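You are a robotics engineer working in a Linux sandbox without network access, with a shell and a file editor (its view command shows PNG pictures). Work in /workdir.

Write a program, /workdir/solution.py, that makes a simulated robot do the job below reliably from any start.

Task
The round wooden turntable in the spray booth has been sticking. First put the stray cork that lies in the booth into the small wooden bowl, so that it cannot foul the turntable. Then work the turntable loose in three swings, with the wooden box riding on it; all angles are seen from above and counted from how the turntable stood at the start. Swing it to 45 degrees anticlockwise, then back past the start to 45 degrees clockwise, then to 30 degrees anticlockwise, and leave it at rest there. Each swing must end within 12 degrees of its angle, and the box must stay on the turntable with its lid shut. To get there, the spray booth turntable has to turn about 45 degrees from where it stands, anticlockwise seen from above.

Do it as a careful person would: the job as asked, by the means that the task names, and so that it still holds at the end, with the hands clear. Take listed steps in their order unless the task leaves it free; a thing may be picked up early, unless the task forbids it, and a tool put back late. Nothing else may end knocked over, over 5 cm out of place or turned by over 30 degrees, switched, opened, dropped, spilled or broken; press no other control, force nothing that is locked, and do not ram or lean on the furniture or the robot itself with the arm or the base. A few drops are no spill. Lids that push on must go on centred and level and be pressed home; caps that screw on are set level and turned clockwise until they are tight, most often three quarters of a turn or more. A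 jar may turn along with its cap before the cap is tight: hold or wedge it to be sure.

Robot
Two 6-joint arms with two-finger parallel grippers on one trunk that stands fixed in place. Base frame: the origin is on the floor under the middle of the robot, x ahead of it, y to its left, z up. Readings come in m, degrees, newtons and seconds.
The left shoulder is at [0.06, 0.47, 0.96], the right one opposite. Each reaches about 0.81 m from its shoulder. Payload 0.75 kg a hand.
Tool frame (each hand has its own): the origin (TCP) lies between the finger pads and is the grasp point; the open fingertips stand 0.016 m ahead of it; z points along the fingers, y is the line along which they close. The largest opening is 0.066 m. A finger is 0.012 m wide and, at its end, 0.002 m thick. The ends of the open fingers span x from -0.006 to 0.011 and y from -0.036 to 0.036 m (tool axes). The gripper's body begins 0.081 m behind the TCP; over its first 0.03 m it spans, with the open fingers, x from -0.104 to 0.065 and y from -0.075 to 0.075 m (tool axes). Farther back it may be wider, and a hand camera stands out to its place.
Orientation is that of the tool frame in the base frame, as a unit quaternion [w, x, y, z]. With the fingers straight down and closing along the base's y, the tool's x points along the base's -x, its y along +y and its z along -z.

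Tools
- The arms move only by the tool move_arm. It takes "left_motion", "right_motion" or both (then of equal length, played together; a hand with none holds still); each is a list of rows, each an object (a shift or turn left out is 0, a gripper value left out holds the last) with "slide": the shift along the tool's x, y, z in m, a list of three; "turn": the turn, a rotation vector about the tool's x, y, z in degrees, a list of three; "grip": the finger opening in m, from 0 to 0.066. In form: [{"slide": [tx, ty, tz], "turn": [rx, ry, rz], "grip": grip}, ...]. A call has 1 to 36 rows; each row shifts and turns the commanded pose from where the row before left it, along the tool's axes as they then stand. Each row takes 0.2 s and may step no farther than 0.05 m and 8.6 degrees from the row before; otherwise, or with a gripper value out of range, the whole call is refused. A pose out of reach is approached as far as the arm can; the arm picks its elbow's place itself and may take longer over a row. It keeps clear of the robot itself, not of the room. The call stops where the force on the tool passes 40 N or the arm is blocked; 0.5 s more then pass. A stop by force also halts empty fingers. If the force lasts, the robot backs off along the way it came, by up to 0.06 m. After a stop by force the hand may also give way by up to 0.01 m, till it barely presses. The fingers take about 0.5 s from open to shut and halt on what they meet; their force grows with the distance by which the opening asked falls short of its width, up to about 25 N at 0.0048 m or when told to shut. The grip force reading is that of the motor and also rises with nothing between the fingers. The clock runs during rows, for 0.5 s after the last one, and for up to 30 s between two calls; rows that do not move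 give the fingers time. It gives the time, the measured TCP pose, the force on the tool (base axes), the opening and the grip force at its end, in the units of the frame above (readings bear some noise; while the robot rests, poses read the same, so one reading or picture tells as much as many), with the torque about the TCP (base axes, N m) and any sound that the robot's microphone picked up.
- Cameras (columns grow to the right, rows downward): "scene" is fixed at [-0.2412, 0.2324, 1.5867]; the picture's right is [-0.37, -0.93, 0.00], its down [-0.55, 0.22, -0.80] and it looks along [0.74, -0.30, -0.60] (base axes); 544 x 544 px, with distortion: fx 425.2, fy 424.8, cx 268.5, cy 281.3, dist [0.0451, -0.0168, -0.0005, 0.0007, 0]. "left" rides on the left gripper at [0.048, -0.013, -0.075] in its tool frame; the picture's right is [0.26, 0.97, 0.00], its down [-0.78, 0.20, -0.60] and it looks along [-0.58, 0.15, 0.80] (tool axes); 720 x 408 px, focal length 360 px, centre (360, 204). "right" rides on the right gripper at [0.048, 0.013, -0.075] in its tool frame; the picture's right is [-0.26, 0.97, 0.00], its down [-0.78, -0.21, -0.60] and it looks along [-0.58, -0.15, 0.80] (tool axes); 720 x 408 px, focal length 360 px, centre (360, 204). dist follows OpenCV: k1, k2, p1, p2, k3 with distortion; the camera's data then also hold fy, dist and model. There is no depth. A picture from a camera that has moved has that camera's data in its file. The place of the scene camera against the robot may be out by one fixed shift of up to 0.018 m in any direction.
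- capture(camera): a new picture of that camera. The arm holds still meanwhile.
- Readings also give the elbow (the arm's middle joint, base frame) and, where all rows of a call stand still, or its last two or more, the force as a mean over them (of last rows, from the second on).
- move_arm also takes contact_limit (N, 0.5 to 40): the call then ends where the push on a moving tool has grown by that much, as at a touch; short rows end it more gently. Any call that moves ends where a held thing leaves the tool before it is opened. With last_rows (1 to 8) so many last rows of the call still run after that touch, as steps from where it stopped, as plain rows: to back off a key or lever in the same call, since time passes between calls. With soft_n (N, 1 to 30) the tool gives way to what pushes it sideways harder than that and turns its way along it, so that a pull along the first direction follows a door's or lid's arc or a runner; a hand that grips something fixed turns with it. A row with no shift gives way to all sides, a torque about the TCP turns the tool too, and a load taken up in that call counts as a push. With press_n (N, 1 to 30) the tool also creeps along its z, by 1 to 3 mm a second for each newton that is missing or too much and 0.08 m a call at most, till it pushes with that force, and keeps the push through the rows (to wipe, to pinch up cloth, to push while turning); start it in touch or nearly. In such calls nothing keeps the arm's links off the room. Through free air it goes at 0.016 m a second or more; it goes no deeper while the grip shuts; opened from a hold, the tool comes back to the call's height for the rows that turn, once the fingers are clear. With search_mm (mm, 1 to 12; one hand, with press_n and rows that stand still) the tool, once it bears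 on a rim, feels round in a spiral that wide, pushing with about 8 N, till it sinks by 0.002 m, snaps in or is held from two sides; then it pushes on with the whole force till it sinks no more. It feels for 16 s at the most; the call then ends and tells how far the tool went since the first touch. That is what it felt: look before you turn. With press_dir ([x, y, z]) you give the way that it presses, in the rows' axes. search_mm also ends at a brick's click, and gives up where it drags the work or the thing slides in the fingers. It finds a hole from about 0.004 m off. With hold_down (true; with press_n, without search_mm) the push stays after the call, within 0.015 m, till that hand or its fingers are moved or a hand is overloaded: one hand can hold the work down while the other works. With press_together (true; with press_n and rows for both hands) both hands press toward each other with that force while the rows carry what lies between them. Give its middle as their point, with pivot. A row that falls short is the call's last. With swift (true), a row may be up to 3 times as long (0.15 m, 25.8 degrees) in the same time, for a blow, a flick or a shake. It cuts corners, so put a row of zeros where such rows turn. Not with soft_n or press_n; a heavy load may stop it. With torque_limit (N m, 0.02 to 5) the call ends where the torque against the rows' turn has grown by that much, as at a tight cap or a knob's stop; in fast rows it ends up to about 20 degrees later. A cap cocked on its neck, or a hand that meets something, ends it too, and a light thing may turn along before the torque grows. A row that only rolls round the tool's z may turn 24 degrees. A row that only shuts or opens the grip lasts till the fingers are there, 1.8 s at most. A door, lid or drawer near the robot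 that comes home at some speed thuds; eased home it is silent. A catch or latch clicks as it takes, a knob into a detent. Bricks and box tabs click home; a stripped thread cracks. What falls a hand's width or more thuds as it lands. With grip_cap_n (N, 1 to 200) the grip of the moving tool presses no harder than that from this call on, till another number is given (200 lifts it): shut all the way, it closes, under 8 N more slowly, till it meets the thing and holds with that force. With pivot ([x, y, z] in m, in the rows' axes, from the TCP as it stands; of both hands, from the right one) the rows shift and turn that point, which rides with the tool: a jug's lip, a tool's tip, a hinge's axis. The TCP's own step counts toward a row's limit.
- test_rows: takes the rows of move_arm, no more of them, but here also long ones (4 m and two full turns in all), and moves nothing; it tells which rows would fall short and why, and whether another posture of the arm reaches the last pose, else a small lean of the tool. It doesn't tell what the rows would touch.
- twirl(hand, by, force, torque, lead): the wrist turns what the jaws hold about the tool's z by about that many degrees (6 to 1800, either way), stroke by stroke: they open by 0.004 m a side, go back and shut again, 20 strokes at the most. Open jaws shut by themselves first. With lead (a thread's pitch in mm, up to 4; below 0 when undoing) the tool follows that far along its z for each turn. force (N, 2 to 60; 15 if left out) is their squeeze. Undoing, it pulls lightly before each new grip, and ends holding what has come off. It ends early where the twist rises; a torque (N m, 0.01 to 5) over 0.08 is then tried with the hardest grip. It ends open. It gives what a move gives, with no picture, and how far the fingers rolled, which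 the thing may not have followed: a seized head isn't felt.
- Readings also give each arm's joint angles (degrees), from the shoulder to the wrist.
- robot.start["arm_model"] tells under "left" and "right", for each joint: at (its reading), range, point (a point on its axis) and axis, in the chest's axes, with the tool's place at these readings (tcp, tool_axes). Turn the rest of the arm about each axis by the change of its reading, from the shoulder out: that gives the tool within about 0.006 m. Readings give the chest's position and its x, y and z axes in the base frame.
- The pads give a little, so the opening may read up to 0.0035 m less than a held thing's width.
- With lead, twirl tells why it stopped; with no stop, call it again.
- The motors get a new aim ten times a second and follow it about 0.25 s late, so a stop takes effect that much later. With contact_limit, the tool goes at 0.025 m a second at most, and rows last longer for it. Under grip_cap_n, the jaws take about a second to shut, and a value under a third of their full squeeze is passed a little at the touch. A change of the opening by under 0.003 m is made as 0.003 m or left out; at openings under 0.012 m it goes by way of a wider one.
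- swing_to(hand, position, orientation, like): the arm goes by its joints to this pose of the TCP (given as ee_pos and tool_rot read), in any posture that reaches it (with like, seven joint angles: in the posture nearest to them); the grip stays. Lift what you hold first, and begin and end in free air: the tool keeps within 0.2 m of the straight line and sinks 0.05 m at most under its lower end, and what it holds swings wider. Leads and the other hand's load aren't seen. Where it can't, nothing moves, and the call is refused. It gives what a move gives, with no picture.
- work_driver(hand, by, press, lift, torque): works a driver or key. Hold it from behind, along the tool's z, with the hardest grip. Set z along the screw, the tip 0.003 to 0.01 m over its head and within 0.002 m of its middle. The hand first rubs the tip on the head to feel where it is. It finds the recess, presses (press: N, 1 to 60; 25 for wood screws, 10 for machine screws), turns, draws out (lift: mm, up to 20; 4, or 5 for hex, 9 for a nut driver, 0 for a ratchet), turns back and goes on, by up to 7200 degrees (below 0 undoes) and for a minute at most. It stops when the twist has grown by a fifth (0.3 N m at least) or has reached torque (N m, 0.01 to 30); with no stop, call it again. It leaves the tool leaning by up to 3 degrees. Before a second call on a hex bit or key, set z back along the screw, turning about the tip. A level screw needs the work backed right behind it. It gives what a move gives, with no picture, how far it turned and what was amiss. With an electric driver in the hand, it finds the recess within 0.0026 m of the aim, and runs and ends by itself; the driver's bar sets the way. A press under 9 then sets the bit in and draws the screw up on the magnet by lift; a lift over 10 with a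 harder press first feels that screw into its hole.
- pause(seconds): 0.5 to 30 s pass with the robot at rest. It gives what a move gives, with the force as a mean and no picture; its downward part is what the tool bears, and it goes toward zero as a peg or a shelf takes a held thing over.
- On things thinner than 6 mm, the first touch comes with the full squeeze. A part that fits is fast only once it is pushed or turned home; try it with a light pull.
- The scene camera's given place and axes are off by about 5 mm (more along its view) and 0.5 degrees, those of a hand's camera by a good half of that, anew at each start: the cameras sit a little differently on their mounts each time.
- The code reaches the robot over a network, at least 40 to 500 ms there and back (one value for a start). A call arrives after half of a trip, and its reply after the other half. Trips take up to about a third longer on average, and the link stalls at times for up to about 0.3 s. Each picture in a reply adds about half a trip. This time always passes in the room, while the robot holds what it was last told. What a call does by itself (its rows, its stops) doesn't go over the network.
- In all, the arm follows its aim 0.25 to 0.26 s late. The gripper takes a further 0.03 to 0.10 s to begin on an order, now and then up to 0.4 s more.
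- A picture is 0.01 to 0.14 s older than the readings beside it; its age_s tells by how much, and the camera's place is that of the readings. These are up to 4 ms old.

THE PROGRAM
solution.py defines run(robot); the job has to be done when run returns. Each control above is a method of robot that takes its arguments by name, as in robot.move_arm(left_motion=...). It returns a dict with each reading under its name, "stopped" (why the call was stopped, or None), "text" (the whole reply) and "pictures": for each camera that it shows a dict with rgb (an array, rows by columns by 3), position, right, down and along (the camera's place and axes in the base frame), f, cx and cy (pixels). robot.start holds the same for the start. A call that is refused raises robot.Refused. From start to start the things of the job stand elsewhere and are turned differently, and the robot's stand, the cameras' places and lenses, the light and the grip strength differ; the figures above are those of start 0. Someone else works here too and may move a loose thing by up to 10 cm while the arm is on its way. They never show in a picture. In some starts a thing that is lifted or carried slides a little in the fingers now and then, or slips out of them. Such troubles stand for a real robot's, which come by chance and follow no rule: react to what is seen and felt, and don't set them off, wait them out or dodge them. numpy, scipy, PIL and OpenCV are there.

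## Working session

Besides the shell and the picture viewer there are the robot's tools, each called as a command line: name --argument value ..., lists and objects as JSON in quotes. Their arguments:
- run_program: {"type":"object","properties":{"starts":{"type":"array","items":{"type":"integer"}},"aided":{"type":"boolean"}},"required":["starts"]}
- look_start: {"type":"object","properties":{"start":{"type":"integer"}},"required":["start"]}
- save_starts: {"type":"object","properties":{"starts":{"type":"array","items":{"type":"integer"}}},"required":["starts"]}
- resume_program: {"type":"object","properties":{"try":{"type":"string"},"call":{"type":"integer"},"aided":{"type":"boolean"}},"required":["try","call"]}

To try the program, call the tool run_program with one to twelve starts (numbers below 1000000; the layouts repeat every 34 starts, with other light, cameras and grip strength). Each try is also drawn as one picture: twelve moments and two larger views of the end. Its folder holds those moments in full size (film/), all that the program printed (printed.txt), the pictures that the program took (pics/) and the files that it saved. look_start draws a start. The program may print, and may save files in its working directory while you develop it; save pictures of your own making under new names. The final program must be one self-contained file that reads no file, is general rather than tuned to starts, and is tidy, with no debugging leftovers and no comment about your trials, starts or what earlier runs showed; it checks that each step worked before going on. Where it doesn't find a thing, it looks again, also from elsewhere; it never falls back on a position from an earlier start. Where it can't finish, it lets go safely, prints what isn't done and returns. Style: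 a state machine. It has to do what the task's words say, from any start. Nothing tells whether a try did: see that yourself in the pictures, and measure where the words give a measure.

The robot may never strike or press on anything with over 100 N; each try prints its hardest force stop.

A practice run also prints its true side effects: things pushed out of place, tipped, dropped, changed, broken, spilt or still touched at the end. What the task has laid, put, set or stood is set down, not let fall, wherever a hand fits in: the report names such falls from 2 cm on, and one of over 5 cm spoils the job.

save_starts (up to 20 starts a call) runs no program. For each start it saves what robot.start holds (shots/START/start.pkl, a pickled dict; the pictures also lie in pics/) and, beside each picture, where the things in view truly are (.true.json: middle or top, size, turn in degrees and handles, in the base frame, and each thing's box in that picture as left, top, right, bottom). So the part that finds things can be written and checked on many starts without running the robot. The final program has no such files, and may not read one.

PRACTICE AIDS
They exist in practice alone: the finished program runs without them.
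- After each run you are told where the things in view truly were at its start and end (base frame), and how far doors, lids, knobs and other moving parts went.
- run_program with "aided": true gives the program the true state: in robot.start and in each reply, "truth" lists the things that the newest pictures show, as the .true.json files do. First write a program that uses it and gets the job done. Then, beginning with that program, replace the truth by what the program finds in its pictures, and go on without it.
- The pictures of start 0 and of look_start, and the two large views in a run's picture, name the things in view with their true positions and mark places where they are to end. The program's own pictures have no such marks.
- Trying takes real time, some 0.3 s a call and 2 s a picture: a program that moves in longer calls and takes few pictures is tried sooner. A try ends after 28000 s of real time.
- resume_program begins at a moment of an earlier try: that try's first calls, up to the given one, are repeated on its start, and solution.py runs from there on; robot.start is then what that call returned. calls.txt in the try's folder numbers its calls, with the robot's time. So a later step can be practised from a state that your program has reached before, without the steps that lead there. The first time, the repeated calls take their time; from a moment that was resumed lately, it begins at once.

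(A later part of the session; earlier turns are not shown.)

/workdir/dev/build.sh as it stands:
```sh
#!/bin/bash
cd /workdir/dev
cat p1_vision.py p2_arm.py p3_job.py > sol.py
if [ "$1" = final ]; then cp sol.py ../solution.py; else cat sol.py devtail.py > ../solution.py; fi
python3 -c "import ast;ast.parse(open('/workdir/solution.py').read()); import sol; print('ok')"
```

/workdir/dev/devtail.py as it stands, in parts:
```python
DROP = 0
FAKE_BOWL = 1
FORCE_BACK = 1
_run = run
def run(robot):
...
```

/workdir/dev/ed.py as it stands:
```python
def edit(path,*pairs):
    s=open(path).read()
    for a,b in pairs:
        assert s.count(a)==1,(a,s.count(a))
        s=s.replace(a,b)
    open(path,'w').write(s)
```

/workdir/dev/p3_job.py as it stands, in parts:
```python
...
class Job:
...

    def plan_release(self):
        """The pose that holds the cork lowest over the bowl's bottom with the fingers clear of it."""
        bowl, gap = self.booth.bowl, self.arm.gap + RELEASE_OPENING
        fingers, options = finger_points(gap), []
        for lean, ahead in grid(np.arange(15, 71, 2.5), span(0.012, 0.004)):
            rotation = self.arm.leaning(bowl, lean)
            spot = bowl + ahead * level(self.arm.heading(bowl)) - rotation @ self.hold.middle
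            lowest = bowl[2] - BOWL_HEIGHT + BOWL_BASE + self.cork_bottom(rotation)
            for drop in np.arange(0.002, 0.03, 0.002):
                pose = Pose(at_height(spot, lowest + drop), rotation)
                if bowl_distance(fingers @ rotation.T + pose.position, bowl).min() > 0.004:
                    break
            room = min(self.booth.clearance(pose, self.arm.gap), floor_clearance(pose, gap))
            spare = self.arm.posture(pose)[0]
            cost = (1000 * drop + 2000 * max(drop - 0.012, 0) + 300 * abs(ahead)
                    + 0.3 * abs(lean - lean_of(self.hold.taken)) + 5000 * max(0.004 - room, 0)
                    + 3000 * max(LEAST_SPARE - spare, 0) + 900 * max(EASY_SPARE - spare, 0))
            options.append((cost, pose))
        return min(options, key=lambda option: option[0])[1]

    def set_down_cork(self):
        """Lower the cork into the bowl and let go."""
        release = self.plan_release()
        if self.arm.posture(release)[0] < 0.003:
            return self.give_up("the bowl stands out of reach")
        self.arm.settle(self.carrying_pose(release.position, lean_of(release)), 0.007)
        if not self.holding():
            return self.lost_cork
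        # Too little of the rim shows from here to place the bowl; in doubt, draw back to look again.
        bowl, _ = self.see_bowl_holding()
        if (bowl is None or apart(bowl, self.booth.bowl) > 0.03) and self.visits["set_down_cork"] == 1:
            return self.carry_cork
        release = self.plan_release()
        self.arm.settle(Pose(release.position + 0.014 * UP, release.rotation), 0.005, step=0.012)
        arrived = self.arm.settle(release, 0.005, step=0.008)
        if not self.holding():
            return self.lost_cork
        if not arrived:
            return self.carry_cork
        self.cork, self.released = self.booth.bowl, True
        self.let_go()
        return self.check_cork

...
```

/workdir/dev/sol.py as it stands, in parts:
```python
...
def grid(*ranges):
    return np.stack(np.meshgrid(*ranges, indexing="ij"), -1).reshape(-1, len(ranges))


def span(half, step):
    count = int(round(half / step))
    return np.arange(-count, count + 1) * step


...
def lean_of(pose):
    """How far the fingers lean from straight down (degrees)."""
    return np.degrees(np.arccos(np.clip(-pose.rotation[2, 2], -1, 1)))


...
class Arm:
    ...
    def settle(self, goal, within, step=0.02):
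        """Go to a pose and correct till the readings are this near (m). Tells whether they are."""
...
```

run_program --starts '[138,156,163,194,167,137,172,122]' --aided true

```text
start 138: the program ran to its end; ended at 165 s after 87 calls; force stops 0; side effects: none; picture: runs/023_start138/film.png
truly, at the start (base frame, m): bottle cork middle [0.58, 0.046, 0.887], turned -115.0 degrees; nut bowl middle [0.577, -0.079, 0.891], turned -172.0 degrees; spray booth turntable middle [0.74, 0.25, 0.906], turned to 0.0 degrees (shut 0.0, open 360.0); spray booth fan switch middle [0.431, -0.18, 1.156], turned to -0.0 degrees (shut 0.0, open 50.0); drying rag middle [0.252, 0.61, 1.118], its own corners [[0.159, 0.601, 1.013], [0.343, 0.592, 1.031], [0.336, 0.626, 1.022], [0.15, 0.611, 1.04]], 14% lying open; keepsake box lid middle [0.738, 0.25, 0.996], turned to -0.0 degrees (shut 0.0, open 100.0); keepsake box middle [0.74, 0.25, 0.954], turned -90.0 degrees
truly, at the end (base frame, m): bottle cork middle [0.577, -0.085, 0.894], turned -123.0 degrees; nut bowl middle [0.577, -0.079, 0.891], turned -172.0 degrees; spray booth turntable middle [0.74, 0.25, 0.906], turned to 28.6 degrees (shut 0.0, open 360.0); spray booth fan switch middle [0.431, -0.18, 1.156], turned to -0.0 degrees (shut 0.0, open 50.0); drying rag middle [0.252, 0.61, 1.118], its own corners [[0.159, 0.601, 1.013], [0.343, 0.592, 1.031], [0.336, 0.626, 1.022], [0.15, 0.611, 1.04]], 14% lying open; keepsake box lid middle [0.738, 0.249, 0.996], turned to -0.0 degrees (shut 0.0, open 100.0); keepsake box middle [0.74, 0.25, 0.954], turned -61.0 degrees; settled paint tin middle [0.52, -0.45, 0.927], turned -90.0 degrees
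truly, parts that move: spray booth turntable turns from 0 (shut) to 360 (open) degrees: 0 at the start, -47.7 to 45.6 on the way, 28.6 at the end; spray booth fan switch turns from 0 (shut) to 50 (open) degrees: -0 at the start, -0 to -0 on the way, -0 at the end; keepsake box lid turns from 0 (shut) to 100 (open) degrees: -0 at the start, -0 to -0 on the way, -0 at the end; lacquer spray can button slides from 0 (shut) to 3 (open) mm: -0 at the start, -0 to -0 on the way, -0 at the end
fake bowl offset [-0.016  0.082  0.   ]
The swing to 45 degrees ended at 44.
The swing to -45 degrees ended at -44.
The swing to 30 degrees ended at 28.
Done: the cork is in the bowl and the turntable has made its three swings.

start 156: the program ran to its end; ended at 159 s after 92 calls; force stops 0; side effects: none; picture: runs/023_start156/film.png
truly, at the start (base frame, m): bottle cork middle [0.488, 0.056, 0.887], turned -22.0 degrees; nut bowl middle [0.584, 0.007, 0.891], turned 177.0 degrees; spray booth turntable middle [0.64, 0.25, 0.906], turned to 0.0 degrees (shut 0.0, open 360.0); spray booth fan switch middle [0.331, -0.18, 1.156], turned to -0.0 degrees (shut 0.0, open 50.0); keepsake box lid middle [0.638, 0.25, 0.996], turned to -0.0 degrees (shut 0.0, open 100.0); keepsake box middle [0.64, 0.25, 0.954], turned -90.0 degrees; settled paint tin middle [0.42, -0.45, 0.927], turned -90.0 degrees
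truly, at the end (base frame, m): bottle cork middle [0.587, 0.001, 0.894], turned -14.0 degrees; nut bowl middle [0.584, 0.007, 0.891], turned 177.0 degrees; spray booth turntable middle [0.64, 0.25, 0.906], turned to 30.8 degrees (shut 0.0, open 360.0); spray booth fan switch middle [0.331, -0.18, 1.156], turned to -0.0 degrees (shut 0.0, open 50.0); keepsake box lid middle [0.638, 0.249, 0.996], turned to -0.0 degrees (shut 0.0, open 100.0); settled paint tin middle [0.42, -0.45, 0.927], turned -90.0 degrees; keepsake box middle [0.64, 0.25, 0.954], turned -59.0 degrees
truly, parts that move: spray booth turntable turns from 0 (shut) to 360 (open) degrees: 0 at the start, -45.7 to 44.3 on the way, 30.8 at the end; spray booth fan switch turns from 0 (shut) to 50 (open) degrees: -0 at the start, -0 to -0 on the way, -0 at the end; keepsake box lid turns from 0 (shut) to 100 (open) degrees: -0 at the start, -0 to -0 on the way, -0 at the end; lacquer spray can button slides from 0 (shut) to 3 (open) mm: -0 at the start, -0 to -0 on the way, -0 at the end
fake bowl offset [-0.016 -0.071  0.   ]
The swing to 45 degrees ended at 42.
The swing to -45 degrees ended at -40.
The swing to 30 degrees ended at 31.
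Done: the cork is in the bowl and the turntable has made its three swings.

start 163: the program ran to its end; ended at 167 s after 84 calls; force stops 0; side effects: none; picture: runs/023_start163/film.png
truly, at the start (base frame, m): bottle cork middle [0.49, 0.123, 0.887], turned 173.0 degrees; nut bowl middle [0.554, -0.013, 0.891], turned 123.0 degrees; spray booth turntable middle [0.74, 0.25, 0.906], turned to 0.0 degrees (shut 0.0, open 360.0); spray booth fan switch middle [0.431, -0.18, 1.156], turned to -0.0 degrees (shut 0.0, open 50.0)
truly, at the end (base frame, m): bottle cork middle [0.556, -0.015, 0.894], turned 169.0 degrees; nut bowl middle [0.554, -0.013, 0.891], turned 123.0 degrees; spray booth turntable middle [0.74, 0.25, 0.906], turned to 29.1 degrees (shut 0.0, open 360.0); spray booth fan switch middle [0.431, -0.18, 1.156], turned to -0.0 degrees (shut 0.0, open 50.0); keepsake box lid middle [0.738, 0.249, 0.996], turned to -0.0 degrees (shut 0.0, open 100.0); keepsake box middle [0.74, 0.25, 0.954], turned -61.0 degrees; settled paint tin middle [0.52, -0.45, 0.927], turned -90.0 degrees
truly, parts that move: spray booth turntable turns from 0 (shut) to 360 (open) degrees: 0 at the start, -48.9 to 45.2 on the way, 29.1 at the end; spray booth fan switch turns from 0 (shut) to 50 (open) degrees: -0 at the start, -0 to -0 on the way, -0 at the end; keepsake box lid turns from 0 (shut) to 100 (open) degrees: -0 at the start, -0 to -0 on the way, -0 at the end; lacquer spray can button slides from 0 (shut) to 3 (open) mm: -0 at the start, -0 to -0 on the way, -0 at the end; tin shaker start button slides from 0 (shut) to 4 (open) mm: -0 at the start, -0 to -0 on the way, -0 at the end
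fake bowl offset [ 0.015 -0.063  0.   ]
The swing to 45 degrees ended at 43.
The swing to -45 degrees ended at -46.
The swing to 30 degrees ended at 29.
Done: the cork is in the bowl and the turntable has made its three swings.

start 194: the program ran to its end; ended at 156 s after 84 calls; force stops 0; side effects: none; picture: runs/023_start194/film.png
truly, at the start (base frame, m): bottle cork middle [0.479, 0.049, 0.887], turned 178.0 degrees; nut bowl middle [0.633, -0.012, 0.891], turned -169.0 degrees; spray booth turntable middle [0.74, 0.25, 0.906], turned to 0.0 degrees (shut 0.0, open 360.0); spray booth fan switch middle [0.431, -0.18, 1.156], turned to -0.0 degrees (shut 0.0, open 50.0)
truly, at the end (base frame, m): bottle cork middle [0.654, -0.016, 0.898], turned 172.0 degrees; nut bowl middle [0.634, -0.012, 0.891], turned -168.0 degrees; spray booth turntable middle [0.74, 0.25, 0.906], turned to 30.4 degrees (shut 0.0, open 360.0); spray booth fan switch middle [0.431, -0.18, 1.156], turned to -0.0 degrees (shut 0.0, open 50.0); keepsake box lid middle [0.738, 0.249, 0.996], turned to -0.0 degrees (shut 0.0, open 100.0); keepsake box middle [0.74, 0.25, 0.954], turned -60.0 degrees; settled paint tin middle [0.52, -0.45, 0.927], turned -90.0 degrees
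truly, parts that move: spray booth turntable turns from 0 (shut) to 360 (open) degrees: 0 at the start, -49.2 to 46.9 on the way, 30.4 at the end; spray booth fan switch turns from 0 (shut) to 50 (open) degrees: -0 at the start, -0 to -0 on the way, -0 at the end; keepsake box lid turns from 0 (shut) to 100 (open) degrees: -0 at the start, -0 to -0 on the way, -0 at the end; lacquer spray can button slides from 0 (shut) to 3 (open) mm: -0 at the start, -0 to -0 on the way, -0 at the end
fake bowl offset [-0.049  0.063  0.   ]
The swing to 45 degrees ended at 46.
The swing to -45 degrees ended at -46.
The swing to 30 degrees ended at 34.
Done: the cork is in the bowl and the turntable has made its three swings.

start 167: the program ran to its end; ended at 143 s after 83 calls; force stops 1, the hardest at 40 N; side effects: none; picture: runs/023_start167/film.png
truly, at the start (base frame, m): bottle cork middle [0.519, 0.281, 0.887], turned 59.0 degrees; nut bowl middle [0.603, -0.079, 0.891], turned 167.0 degrees; spray booth turntable middle [0.74, 0.25, 0.906], turned to 0.0 degrees (shut 0.0, open 360.0); spray booth fan switch middle [0.431, -0.18, 1.156], turned to -0.0 degrees (shut 0.0, open 50.0); settled paint tin middle [0.52, -0.45, 0.927], turned -90.0 degrees; tin shaker door middle [0.729, -0.454, 1.101], turned to 0.0 degrees (shut 0.0, open 110.0); keepsake box lid middle [0.738, 0.25, 0.996], turned to -0.0 degrees (shut 0.0, open 100.0)
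truly, at the end (base frame, m): bottle cork middle [0.603, -0.082, 0.894], turned 43.0 degrees; nut bowl middle [0.603, -0.079, 0.891], turned 167.0 degrees; spray booth turntable middle [0.74, 0.25, 0.906], turned to 30.7 degrees (shut 0.0, open 360.0); spray booth fan switch middle [0.431, -0.18, 1.156], turned to -0.0 degrees (shut 0.0, open 50.0); settled paint tin middle [0.52, -0.45, 0.927], turned -90.0 degrees; keepsake box lid middle [0.738, 0.249, 0.996], turned to -0.0 degrees (shut 0.0, open 100.0); keepsake box middle [0.74, 0.25, 0.954], turned -59.0 degrees; tin shaker door middle [0.729, -0.454, 1.101], turned to 0.0 degrees (shut 0.0, open 110.0)
truly, parts that move: spray booth turntable turns from 0 (shut) to 360 (open) degrees: 0 at the start, -47.7 to 46.3 on the way, 30.7 at the end; spray booth fan switch turns from 0 (shut) to 50 (open) degrees: -0 at the start, -0 to -0 on the way, -0 at the end; tin shaker door turns from 0 (shut) to 110 (open) degrees: 0 at the start, 0 to 0 on the way, 0 at the end; keepsake box lid turns from 0 (shut) to 100 (open) degrees: -0 at the start, -0 to -0 on the way, -0 at the end; lacquer spray can button slides from 0 (shut) to 3 (open) mm: -0 at the start, -0 to -0 on the way, -0 at the end; tin shaker start button slides from 0 (shut) to 4 (open) mm: -0 at the start, -0 to -0 on the way, -0 at the end; tin shaker stop button slides from 0 (shut) to 4 (open) mm: -0 at the start, -0 to -0 on the way, -0 at the end
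fake bowl offset [-0.035  0.088  0.   ]
'set_down_cork' was stopped: stopped in row 5 (left hand): the force on the tool passed its limit at 40 N (the readings are from after the stop); the 
The swing to 45 degrees ended at 44.
The swing to -45 degrees ended at -45.
The swing to 30 degrees ended at 31.
Done: the cork is in the bowl and the turntable has made its three swings.

start 137: the program ran to its end; ended at 170 s after 92 calls; force stops 0; side effects: none; picture: runs/023_start137/film.png
truly, at the start (base frame, m): bottle cork middle [0.492, 0.167, 0.887], turned 138.0 degrees; nut bowl middle [0.607, -0.007, 0.891], turned 122.0 degrees; spray booth turntable middle [0.69, 0.25, 0.906], turned to 0.0 degrees (shut 0.0, open 360.0); settled paint tin middle [0.47, -0.45, 0.927], turned -90.0 degrees; spray booth fan switch middle [0.381, -0.18, 1.156], turned to -0.0 degrees (shut 0.0, open 50.0); tin shaker door middle [0.679, -0.454, 1.101], turned to 0.0 degrees (shut 0.0, open 110.0); keepsake box lid middle [0.688, 0.25, 0.996], turned to -0.0 degrees (shut 0.0, open 100.0)
truly, at the end (base frame, m): bottle cork middle [0.622, -0.014, 0.894], turned 134.0 degrees; nut bowl middle [0.607, -0.007, 0.891], turned 122.0 degrees; spray booth turntable middle [0.69, 0.25, 0.906], turned to 31.3 degrees (shut 0.0, open 360.0); settled paint tin middle [0.47, -0.45, 0.927], turned -90.0 degrees; spray booth fan switch middle [0.381, -0.18, 1.156], turned to -0.0 degrees (shut 0.0, open 50.0); keepsake box lid middle [0.688, 0.249, 0.996], turned to -0.0 degrees (shut 0.0, open 100.0); tin shaker door middle [0.679, -0.454, 1.101], turned to 0.0 degrees (shut 0.0, open 110.0); keepsake box middle [0.69, 0.25, 0.954], turned -59.0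 degrees
truly, parts that move: spray booth turntable turns from 0 (shut) to 360 (open) degrees: 0 at the start, -49.9 to 49.6 on the way, 31.3 at the end; spray booth fan switch turns from 0 (shut) to 50 (open) degrees: -0 at the start, -0 to -0 on the way, -0 at the end; tin shaker door turns from 0 (shut) to 110 (open) degrees: 0 at the start, 0 to 0 on the way, 0 at the end; keepsake box lid turns from 0 (shut) to 100 (open) degrees: -0 at the start, -0 to -0 on the way, -0 at the end; lacquer spray can button slides from 0 (shut) to 3 (open) mm: -0 at the start, -0 to -0 on the way, -0 at the end; tin shaker start button slides from 0 (shut) to 4 (open) mm: -0 at the start, -0 to -0 on the way, -0 at the end
fake bowl offset [-0.056  0.082  0.   ]
The swing to 45 degrees ended at 49.
The swing to -45 degrees ended at -46.
The swing to 30 degrees ended at 34.
Done: the cork is in the bowl and the turntable has made its three swings.

start 172: the program ran to its end; ended at 167 s after 92 calls; force stops 0; side effects: bottle cork was let fall 2 cm into its place; picture: runs/023_start172/film.png
truly, at the start (base frame, m): bottle cork middle [0.58, 0.046, 0.887], turned -115.0 degrees; nut bowl middle [0.577, -0.079, 0.891], turned -172.0 degrees; spray booth turntable middle [0.74, 0.25, 0.906], turned to 0.0 degrees (shut 0.0, open 360.0); settled paint tin middle [0.52, -0.45, 0.927], turned -90.0 degrees; resin inlay tile middle [0.53, -0.85, 0.888], turned -82.0 degrees; spray booth fan switch middle [0.431, -0.18, 1.156], turned to -0.0 degrees (shut 0.0, open 50.0); tin shaker door middle [0.729, -0.454, 1.101], turned to 0.0 degrees (shut 0.0, open 110.0); curing box door middle [0.729, -0.855, 1.066], turned to 0.0 degrees (shut 0.0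, open 110.0); curing box start button middle [0.734, -0.828, 0.906], slid to -0.0 (shut 0.0, open 0.004); keepsake box lid middle [0.738, 0.25, 0.996], turned to -0.0 degrees (shut 0.0, open 100.0)
truly, at the end (base frame, m): nut bowl middle [0.577, -0.079, 0.891], turned -172.0 degrees; spray booth turntable middle [0.74, 0.25, 0.906], turned to 24.7 degrees (shut 0.0, open 360.0); settled paint tin middle [0.52, -0.45, 0.927], turned -90.0 degrees; resin inlay tile middle [0.53, -0.85, 0.888], turned -82.0 degrees; keepsake box lid middle [0.738, 0.249, 0.996], turned to -0.0 degrees (shut 0.0, open 100.0); keepsake box middle [0.74, 0.25, 0.954], turned -65.0 degrees; tin shaker door middle [0.729, -0.454, 1.101], turned to 0.0 degrees (shut 0.0, open 110.0); curing box door middle [0.729, -0.855, 1.066], turned to 0.0 degrees (shut 0.0, open 110.0); curing box start button middle [0.734, -0.828, 0.906], slid to -0.0 (shut 0.0, open 0.004)
truly, parts that move: spray booth turntable turns from 0 (shut) to 360 (open) degrees: 0 at the start, -51 to 44.4 on the way, 24.7 at the end; spray booth fan switch turns from 0 (shut) to 50 (open) degrees: -0 at the start, -0 to -0 on the way, -0 at the end; tin shaker door turns from 0 (shut) to 110 (open) degrees: 0 at the start, 0 to 0 on the way, 0 at the end; curing box door turns from 0 (shut) to 110 (open) degrees: 0 at the start, 0 to 0 on the way, 0 at the end; curing box start button slides from 0 (shut) to 4 (open) mm: -0 at the start, -0 to -0 on the way, -0 at the end; keepsake box lid turns from 0 (shut) to 100 (open) degrees: -0 at the start, -0 to -0 on the way, -0 at the end; lacquer spray can button slides from 0 (shut) to 3 (open) mm: -0 at the start, -0 to -0 on the way, -0 at the end
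fake bowl offset [-0.027  0.06   0.   ]
The swing to 45 degrees ended at 43.
The swing to -45 degrees ended at -47.
The swing to 30 degrees ended at 25.
Done: the cork is in the bowl and the turntable has made its three swings.

start 122: the program ran to its end; ended at 179 s after 105 calls; force stops 0; side effects: none; picture: runs/023_start122/film.png
truly, at the start (base frame, m): bottle cork middle [0.488, 0.056, 0.887], turned -22.0 degrees; nut bowl middle [0.584, 0.007, 0.891], turned 177.0 degrees; spray booth turntable middle [0.64, 0.25, 0.906], turned to 0.0 degrees (shut 0.0, open 360.0); spray booth fan switch middle [0.331, -0.18, 1.156], turned to -0.0 degrees (shut 0.0, open 50.0); keepsake box lid middle [0.638, 0.25, 0.996], turned to -0.0 degrees (shut 0.0, open 100.0); keepsake box middle [0.64, 0.25, 0.954], turned -90.0 degrees; settled paint tin middle [0.42, -0.45, 0.927], turned -90.0 degrees
truly, at the end (base frame, m): bottle cork middle [0.585, 0.004, 0.894], turned -11.0 degrees; nut bowl middle [0.584, 0.007, 0.891], turned 177.0 degrees; spray booth turntable middle [0.64, 0.25, 0.906], turned to 29.7 degrees (shut 0.0, open 360.0); spray booth fan switch middle [0.331, -0.18, 1.156], turned to -0.0 degrees (shut 0.0, open 50.0); keepsake box lid middle [0.638, 0.249, 0.996], turned to -0.0 degrees (shut 0.0, open 100.0); settled paint tin middle [0.42, -0.45, 0.927], turned -90.0 degrees; keepsake box middle [0.64, 0.25, 0.954], turned -60.0 degrees
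truly, parts that move: spray booth turntable turns from 0 (shut) to 360 (open) degrees: 0 at the start, -51.7 to 44.6 on the way, 29.7 at the end; spray booth fan switch turns from 0 (shut) to 50 (open) degrees: -0 at the start, -0 to -0 on the way, -0 at the end; keepsake box lid turns from 0 (shut) to 100 (open) degrees: -0 at the start, -0 to -0 on the way, -0 at the end; lacquer spray can button slides from 0 (shut) to 3 (open) mm: -0 at the start, -0 to -0 on the way, -0 at the end; tin shaker start button slides from 0 (shut) to 4 (open) mm: -0 at the start, -0 to -0 on the way, -0 at the end
fake bowl offset [-0.079  0.011  0.   ]
The swing to 45 degrees ended at 43.
The swing to -45 degrees ended at -47.
The swing to 30 degrees ended at 30.
Done: the cork is in the bowl and the turntable has made its three swings.
```

```bash
cd /workdir && for s in 167 172 194; do echo == $s; awk '/fake bowl/{f=1} f{print} /^# see_bowl \(/&&f{exit}' runs/023_start$s/trace.txt | sed 's/look_at\/look\/picture//; s/array//g; s/carry_to\/carry_to/ct/' | cut -c1-165 | paste -sd'\n' | awk '/^#   err/{printf "   %s\n",$0; next}{print}' ; done
```

```text
== 167
fake bowl offset [-0.035  0.088  0.   ]
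30 move carry_cork/ct/settle [0.52, 0.2805, 0.9441] F [-2.6, 1.8, -10.4] 0.0286  t 45.4
   #   err [-0.6  1.5 -2.7] of 50 lean 26 spare 0.164
31 move carry_cork/ct [0.5293, 0.0454, 0.9484] F [-16.7, 15.0, -2.8] 0.0286  t 48.7
   #   err [-2.8  2.7 -0.3] of 238 lean 40 spare 0.082
32 cap carry_cork/see_bowl_holding/see_bowl_holding/picture | cork [0.528, 0.042, 0.939] 13 bowl [0.603, -0.079, 0.891] tt 0.0
# see_bowl_holding ((False, 0.087), ([ 0.6051, -0.0737,  0.904 ]), ([ 0.0041, -0.0002,  0.0104]))
33 move carry_cork/ct [0.569, -0.0366, 0.9498] F [-20.4, 21.6, -1.1] 0.0286  t 51.1
   #   err [ 2.2 -1.1 -1.2] of 89 lean 50 spare 0.027
34 cap carry_cork/see_bowl_holding/see_bowl_holding/picture | cork [0.568, -0.041, 0.941] 23 bowl [0.603, -0.079, 0.891] tt 0.0
# see_bowl_holding ((True, 0.004), ([ 0.6054, -0.0773,  0.9063]), ([0.0039, 0.0002, 0.0102]))
# plan_release (([ 0.5973, -0.0694,  0.92  ]), 63, 'drop', 0.014)
35 move set_down_cork/settle [0.5956, -0.0696, 0.9513] F [-23.3, 22.8, -0.2] 0.0286  t 52.8
   #   err [-1.7 -0.2  0.6] of 43 lean 64 spare 0.019
36 cap set_down_cork/see_bowl_holding/see_bowl_holding/picture | cork [0.596, -0.075, 0.944] 37 bowl [0.603, -0.079, 0.891] tt 0.0
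# see_bowl_holding ((False, None), ([ 0.6054, -0.0773,  0.9063]), ([0.0046, 0.0003, 0.0106]))
37 move carry_cork/ct/settle [0.5957, -0.0707, 0.9471] F [26.6, -26.1, -0.4] 0.0286  t 54.0
   #   err [  0.1  -1.1 -14.3] of 10 lean 65 spare 0.021
38 move carry_cork/ct [0.5692, -0.0364, 0.9644] F [25.9, -25.1, 0.3] 0.0286  t 55.6
   #   err [2.  2.6 2.9] of 45 lean 50 spare 0.025
39 cap carry_cork/see_bowl_holding/see_bowl_holding/picture | cork [0.568, -0.041, 0.955] 23 bowl [0.603, -0.079, 0.891] tt 0.0
# see_bowl_holding ((True, 0.003), ([ 0.6032, -0.0759,  0.9058]), ([0.0045, 0.0004, 0.0101]))
# plan_release (([ 0.5925, -0.0657,  0.9198]), 63, 'drop', 0.014)
40 move set_down_cork/settle [0.5916, -0.0685, 0.9604] F [-22.0, 23.5, -1.0] 0.0286  t 57.1
   #   err [-0.9 -2.8  9.3] of 40 lean 63 spare 0.020
41 move set_down_cork/settle [0.5939, -0.0675, 0.955] F [5.4, -6.7, 5.5] 0.0286  t 58.0
   #   err [ 1.4 -1.8  3.9] of 10 lean 63 spare 0.021
42 cap set_down_cork/see_bowl_holding/see_bowl_holding/picture | cork [0.594, -0.073, 0.947] 36 bowl [0.603, -0.079, 0.891] tt 0.0
# see_bowl_holding ((True, 0.005), ([ 0.5984, -0.0761,  0.9071]), ([0.0052, 0.0002, 0.0109]))
# plan_release (([ 0.5926, -0.0656,  0.919 ]), 60, 'drop', 0.012)
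43 move set_down_cork/settle [0.593, -0.062, 0.9298] F [-24.2, 25.0, -0.5] 0.0286  t 59.5
   #   err [ 0.4  3.6 -3.2] of 22 lean 59 spare 0.020
44 move set_down_cork/settle [0.5918, -0.0657, 0.9189] F [-1.7, 2.5, 5.2] 0.0286  t 60.7
   #   err [-0.8 -0.1 -0.1] of 11 lean 60 spare 0.020
45 move set_down_cork/let_go/grip [0.592, -0.066, 0.9192] F [6.4, -5.7, 1.1] 0.0374  t 62.4
46 move set_down_cork/let_go [0.5907, -0.0661, 0.9253] F [-23.0, 25.0, 0.0] 0.0374 stopped in row 5 (left hand): the force on the tool passed its limit at 40 N (the 
   #   err [ 12.8 -14.3 -38.9] of 49 lean 61 spare 0.023
'set_down_cork' was stopped: stopped in row 5 (left hand): the force on the tool passed its limit at 40 N (the readings are from after the stop); the commanded pose 
47 move check_cork/see_bowl/look_at/travel/rise [0.5277, -0.0005, 1.0485] F [16.9, -16.4, 1.2] 0.0374  t 66.4
   #   err [  2.2  -0.3 -11.5] of 163 lean 60 spare 0.081
48 move check_cork/see_bowl/look_at/travel [0.5179, 0.0101, 1.0603] F [-20.3, 18.3, -9.4] 0.0374  t 67.8
   #   err [-0.7  1.   5.3] of 15 lean 43 spare 0.033
49 move check_cork/see_bowl/look_at/travel [0.5157, 0.0073, 1.0099] F [-21.7, 21.4, -8.8] 0.0374  t 69.1
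   #   err [-2.9 -1.8 -0.1] of 50 lean 36 spare 0.030
50 move check_cork/see_bowl/look_at/open_hand/grip [0.5153, 0.0079, 1.0092] F [-15.4, 14.6, -7.8] 0.066  t 71.0
51 cap check_cork/see_bowl/ | cork [0.603, -0.082, 0.894] 0 bowl [0.603, -0.079, 0.891] tt 0.0
# see_bowl (True, ([ 0.6079, -0.0809,  0.909 ]))
== 172
fake bowl offset [-0.027  0.06   0.   ]
30 move carry_cork/ct/settle [0.5766, 0.0418, 0.9387] F [5.2, -4.7, -6.3] 0.029  t 51.7
   #   err [ -3.3   2.2 -10.3] of 52 lean 34 spare 0.027
31 move carry_cork/ct/settle [0.5804, 0.0396, 0.949] F [1.5, -1.3, -7.8] 0.029  t 52.8
   #   err [ 0.5  0.  -0. ] of 11 lean 35 spare 0.025
32 move carry_cork/ct [0.512, 0.0205, 0.955] F [19.5, -16.6, 0.5] 0.029  t 54.5
   #   err [1.8 1.6 4. ] of 73 lean 41 spare 0.078
33 cap carry_cork/see_bowl_holding/see_bowl_holding/picture | cork [0.513, 0.022, 0.943] 10 bowl [0.577, -0.079, 0.891] tt 0.0
# see_bowl_holding ((False, 0.074), ([ 0.5843, -0.0842,  0.904 ]), ([0.0027, 0.0012, 0.007 ]))
34 move carry_cork/ct [0.5487, -0.0457, 0.9615] F [-19.5, 21.3, -2.1] 0.029  t 56.8
   #   err [ 1.5 -0.7  9.5] of 74 lean 49 spare 0.031
35 cap carry_cork/see_bowl_holding/see_bowl_holding/picture | cork [0.551, -0.046, 0.949] 19 bowl [0.577, -0.079, 0.891] tt 0.0
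# see_bowl_holding ((True, 0.008), ([ 0.5765, -0.0813,  0.9144]), ([0.0012, 0.0009, 0.0087]))
# plan_release (([ 0.5713, -0.077 ,  0.9247]), 58, 'drop', 0.014)
36 move set_down_cork/settle [0.5698, -0.0757, 0.9499] F [-19.9, 22.3, -0.5] 0.029  t 58.6
   #   err [-1.5  1.3 -2.6] of 40 lean 58 spare 0.020
37 cap set_down_cork/see_bowl_holding/see_bowl_holding/picture | cork [0.573, -0.078, 0.938] 28 bowl [0.577, -0.079, 0.891] tt 0.0
# see_bowl_holding ((False, None), ([ 0.5765, -0.0813,  0.9144]), ([0.0009, 0.001 , 0.0094]))
38 move carry_cork/ct/settle [0.5719, -0.0783, 0.9511] F [20.7, -20.7, -0.4] 0.029  t 60.0
   #   err [  2.1  -2.6 -11.4] of 13 lean 59 spare 0.020
39 move carry_cork/ct/settle [0.5683, -0.0763, 0.9573] F [24.7, -29.0, -1.6] 0.029  t 61.1
   #   err [-1.5 -0.6 -5.2] of 12 lean 59 spare 0.023
40 move carry_cork/ct [0.5407, -0.0397, 0.9665] F [19.8, -22.1, -0.5] 0.029  t 62.8
   #   err [1.1 2.2 4.5] of 45 lean 45 spare 0.028
41 cap carry_cork/see_bowl_holding/see_bowl_holding/picture | cork [0.542, -0.038, 0.954] 15 bowl [0.577, -0.079, 0.891] tt 0.0
# see_bowl_holding ((True, 0.001), ([ 0.5772, -0.0818,  0.9143]), ([0.003 , 0.0008, 0.0071]))
# plan_release (([ 0.5709, -0.0762,  0.9252]), 58, 'drop', 0.014)
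42 move set_down_cork/settle [0.5688, -0.0772, 0.9659] F [-19.5, 22.3, -0.6] 0.029  t 64.7
   #   err [-2.1 -1.  12.8] of 49 lean 58 spare 0.018
43 move set_down_cork/settle [0.5715, -0.0777, 0.9548] F [-22.3, 21.3, -0.1] 0.029  t 65.8
   #   err [ 0.6 -1.5  1.7] of 13 lean 58 spare 0.018
44 cap set_down_cork/see_bowl_holding/see_bowl_holding/picture | cork [0.574, -0.079, 0.942] 28 bowl [0.577, -0.079, 0.891] tt 0.0
# see_bowl_holding ((False, 0.014), ([ 0.5632, -0.0799,  0.918 ]), ([0.002 , 0.0011, 0.0095]))
# plan_release (([ 0.5713, -0.077 ,  0.9276]), 63, 'drop', 0.016)
45 move set_down_cork/settle [0.5708, -0.0755, 0.9188] F [23.8, -26.9, -5.3] 0.029  t 67.5
   #   err [ -0.5   1.5 -22.8] of 13 lean 61 spare 0.030
46 move set_down_cork/settle [0.5704, -0.0756, 0.9309] F [17.9, -19.2, -5.8] 0.029  t 68.8
   #   err [-0.9  1.4  3.3] of 9 lean 63 spare 0.033
47 move set_down_cork/let_go/grip [0.5706, -0.0762, 0.9332] F [6.1, -7.3, -5.7] 0.038  t 69.9
48 move set_down_cork/let_go [0.5578, -0.0611, 0.9803] F [21.0, -20.0, -2.8] 0.038  t 72.0
   #   err [0.9 0.5 2.1] of 49 lean 63 spare 0.045
49 move check_cork/see_bowl/look_at/travel [0.4944, 0.0059, 1.0133] F [1.2, -1.4, -8.0] 0.038  t 73.8
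   #   err [-0.7  0.1  3.3] of 96 lean 33 spare 0.034
50 move check_cork/see_bowl/look_at/open_hand/grip [0.4943, 0.006, 1.0163] F [-1.5, 0.2, -8.2] 0.066  t 74.9
51 cap check_cork/see_bowl/ | cork [0.581, -0.087, 0.894] 0 bowl [0.577, -0.079, 0.891] tt 0.0
# see_bowl (True, ([ 0.574 , -0.0784,  0.909 ]))
== 194
fake bowl offset [-0.049  0.063  0.   ]
29 move carry_cork/ct/settle [0.4822, 0.0449, 0.9378] F [-1.3, 0.9, -8.9] 0.0297  t 52.8
   #   err [-0.2  1.2 -6.3] of 52 lean 25 spare 0.069
30 move carry_cork/ct [0.5368, 0.0745, 0.9507] F [-15.5, 12.6, -2.5] 0.0297  t 54.5
   #   err [-3.  -0.9  4.3] of 66 lean 40 spare 0.095
31 cap carry_cork/see_bowl_holding/see_bowl_holding/picture | cork [0.538, 0.082, 0.945] 14 bowl [0.633, -0.012, 0.891] tt 0.0
# see_bowl_holding ((False, None), ([0.5816, 0.0411, 0.909 ]), ([ 0.0055, -0.0017,  0.0034]))
32 move carry_cork/ct [0.5814, 0.0422, 0.9413] F [-20.2, 15.8, -2.5] 0.0297  t 56.7
   #   err [-0.2  1.1 -2.8] of 56 lean 40 spare 0.044
33 cap carry_cork/see_bowl_holding/see_bowl_holding/picture | cork [0.583, 0.048, 0.935] 14 bowl [0.633, -0.012, 0.891] tt 0.0
# see_bowl_holding ((False, 0.096), ([ 0.635 , -0.0386,  0.904 ]), ([ 0.0044, -0.0018,  0.0048]))
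34 move carry_cork/ct [0.5954, -0.004, 0.9448] F [-20.1, 19.0, -1.4] 0.0297  t 58.9
   #   err [ 0.9 -1.2 -0.9] of 47 lean 49 spare 0.029
35 cap carry_cork/see_bowl_holding/see_bowl_holding/picture | cork [0.599, 0.003, 0.939] 23 bowl [0.633, -0.012, 0.891] tt 0.0
# see_bowl_holding ((True, 0.018), ([ 0.6385, -0.0208,  0.9103]), ([ 0.0042, -0.0014,  0.0046]))
# plan_release (([ 0.6375, -0.0182,  0.9235]), 65, 'drop', 0.018)
36 move set_down_cork/settle [0.6385, -0.0184, 0.947] F [-21.9, 18.6, 1.6] 0.0297  t 61.0
   #   err [ 1.  -0.2  0.8] of 44 lean 65 spare 0.025
37 cap set_down_cork/see_bowl_holding/see_bowl_holding/picture | cork [0.647, -0.008, 0.941] 39 bowl [0.633, -0.012, 0.891] tt 0.0
# see_bowl_holding ((False, None), ([ 0.6385, -0.0208,  0.9103]), ([ 0.0052, -0.0013,  0.0043]))
38 move carry_cork/ct/settle [0.6395, -0.017, 0.9425] F [26.2, -20.0, -2.9] 0.0297  t 62.5
   #   err [  1.    1.4 -14.5] of 10 lean 66 spare 0.028
39 move carry_cork/ct [0.5955, 0.0133, 0.9606] F [22.9, -19.9, -0.5] 0.0297  t 64.4
   #   err [-1.8 -0.8  5. ] of 54 lean 46 spare 0.029
40 cap carry_cork/see_bowl_holding/see_bowl_holding/picture | cork [0.597, 0.021, 0.954] 20 bowl [0.633, -0.012, 0.891] tt 0.0
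# see_bowl_holding ((True, 0.005), ([ 0.6436, -0.0206,  0.9063]), ([ 0.0064, -0.002 ,  0.0038]))
# plan_release (([ 0.6415, -0.0162,  0.9193]), 63, 'drop', 0.016)
41 move set_down_cork/settle [0.6411, -0.0161, 0.9569] F [-24.0, 19.3, 0.7] 0.0297  t 66.4
   #   err [-0.4  0.1  9. ] of 56 lean 63 spare 0.020
42 move set_down_cork/settle [0.6428, -0.0165, 0.9475] F [-24.3, 22.2, -1.7] 0.0297  t 67.5
   #   err [ 1.3 -0.3 -0.4] of 9 lean 63 spare 0.019
43 cap set_down_cork/see_bowl_holding/see_bowl_holding/picture | cork [0.649, -0.007, 0.941] 36 bowl [0.633, -0.012, 0.891] tt 0.0
# see_bowl_holding ((False, 0.027), ([ 0.6708, -0.0207,  0.904 ]), ([ 0.0052, -0.0017,  0.004 ]))
# plan_release (([ 0.6438, -0.0186,  0.9182]), 63, 'drop', 0.016)
44 move set_down_cork/settle [0.6417, -0.0198, 0.9328] F [-24.0, 19.6, 1.4] 0.0297  t 69.2
   #   err [-2.1 -1.2  0.6] of 15 lean 62 spare 0.018
45 move set_down_cork/settle [0.6451, -0.0187, 0.92] F [2.9, -2.4, 5.7] 0.0297  t 70.6
   #   err [ 1.3 -0.1  1.8] of 15 lean 63 spare 0.019
46 move set_down_cork/let_go/grip [0.6451, -0.019, 0.9196] F [3.0, -3.9, 4.4] 0.0387  t 72.0
47 move set_down_cork/let_go [0.629, -0.0047, 0.952] F [23.7, -20.7, -3.2] 0.0387  t 74.1
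   #   err [ -0.7   1.5 -12.6] of 49 lean 62 spare 0.034
48 move check_cork/see_bowl/look_at/travel/rise [0.5628, 0.0491, 1.0651] F [16.6, -13.9, -0.1] 0.0387  t 76.6
   #   err [-1.2 -0.4  5.1] of 137 lean 62 spare 0.088
49 move check_cork/see_bowl/look_at/travel [0.5521, 0.057, 1.0612] F [-20.9, 14.1, -8.5] 0.0387  t 78.3
   #   err [0.4 0.4 6.2] of 17 lean 40 spare 0.032
50 move check_cork/see_bowl/look_at/travel [0.5518, 0.0566, 1.0135] F [-6.3, 5.1, 0.5] 0.0387  t 79.8
   #   err [0.1 0.  3.5] of 51 lean 34 spare 0.031
51 move check_cork/see_bowl/look_at/open_hand/grip [0.5503, 0.056, 1.0096] F [-22.2, 17.7, -7.2] 0.0657  t 80.9
52 cap check_cork/see_bowl/ | cork [0.654, -0.016, 0.898] 18 bowl [0.634, -0.012, 0.891] tt 0.0
# see_bowl (True, ([ 0.6334, -0.0165,  0.909 ]))
```

View /workdir/runs/023_start172/film.png

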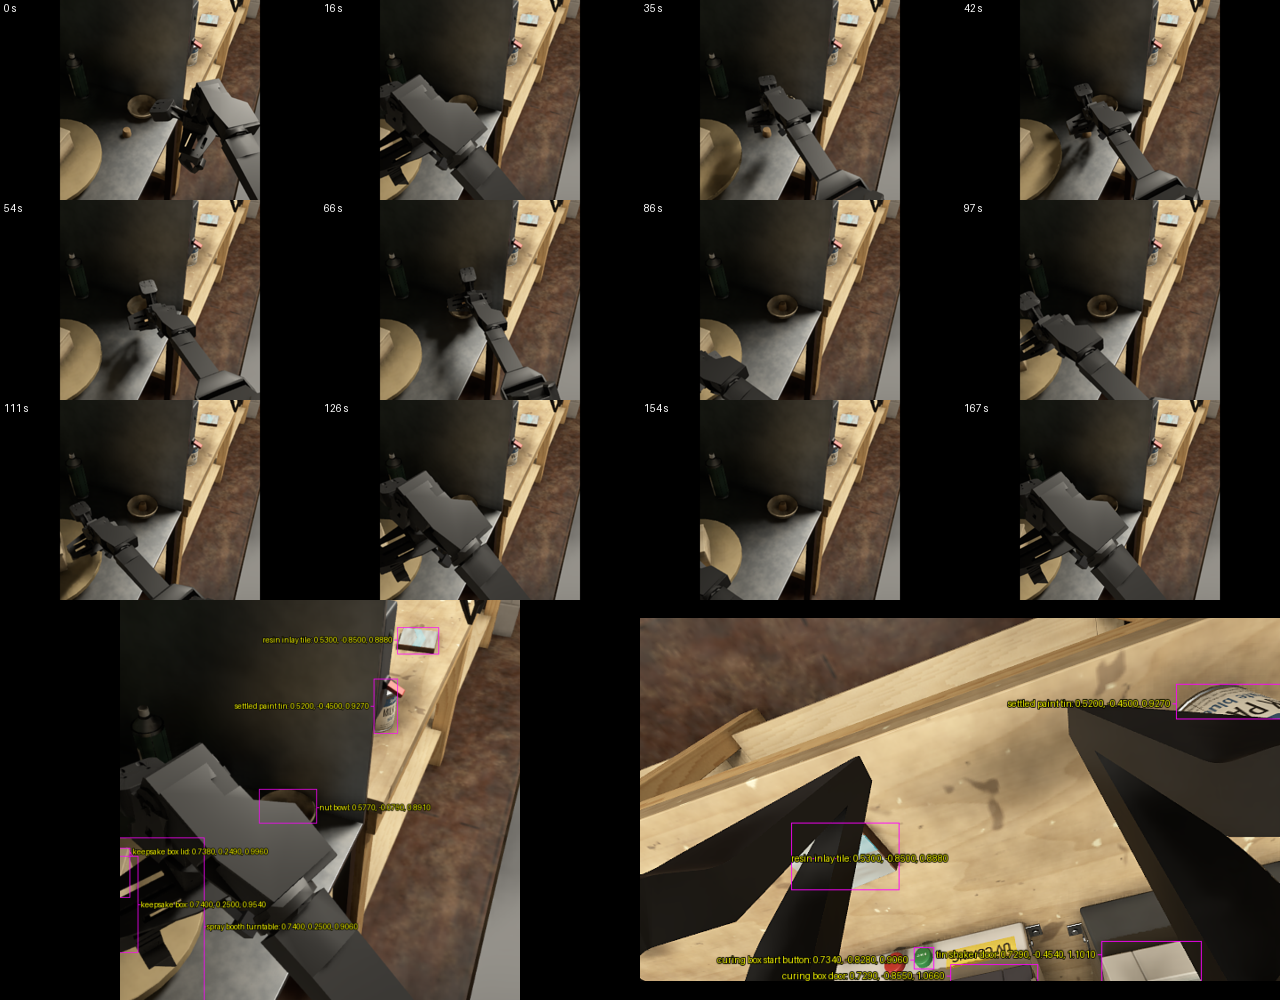

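```bash
cd /workdir/dev && python3 - <<'E'
from ed import edit
edit('p3_job.py',
('''    def plan_release(self):
''','''    def plan_release(self, leans):
'''),
('''        for lean, ahead in grid(np.arange(15, 71, 2.5), span(0.012, 0.004)):
''','''        for lean, ahead in grid(leans, span(0.012, 0.004)):
'''),
('''        release = self.plan_release()
        if self.arm.posture''','''        release = self.plan_release(np.arange(15, 71, 2.5))
        if self.arm.posture'''),
('''        release = self.plan_release()
        self.arm.settle(Pose''','''        release = self.plan_release([lean_of(release)])  # the cork may have slid in the fingers
        self.arm.settle(Pose'''))
edit('devtail.py',('FAKE_BOWL = 1\nFORCE_BACK = 1\n','FAKE_BOWL = 0\nFORCE_BACK = 0\n'))
E
./build.sh && awk 'length>120' sol.py; grep -n "^FAKE_BOWL\|^DROP\|^FORCE_BACK" ../solution.py
```

```text
ok
1296:DROP = 0
1297:FAKE_BOWL = 0
1298:FORCE_BACK = 0
```

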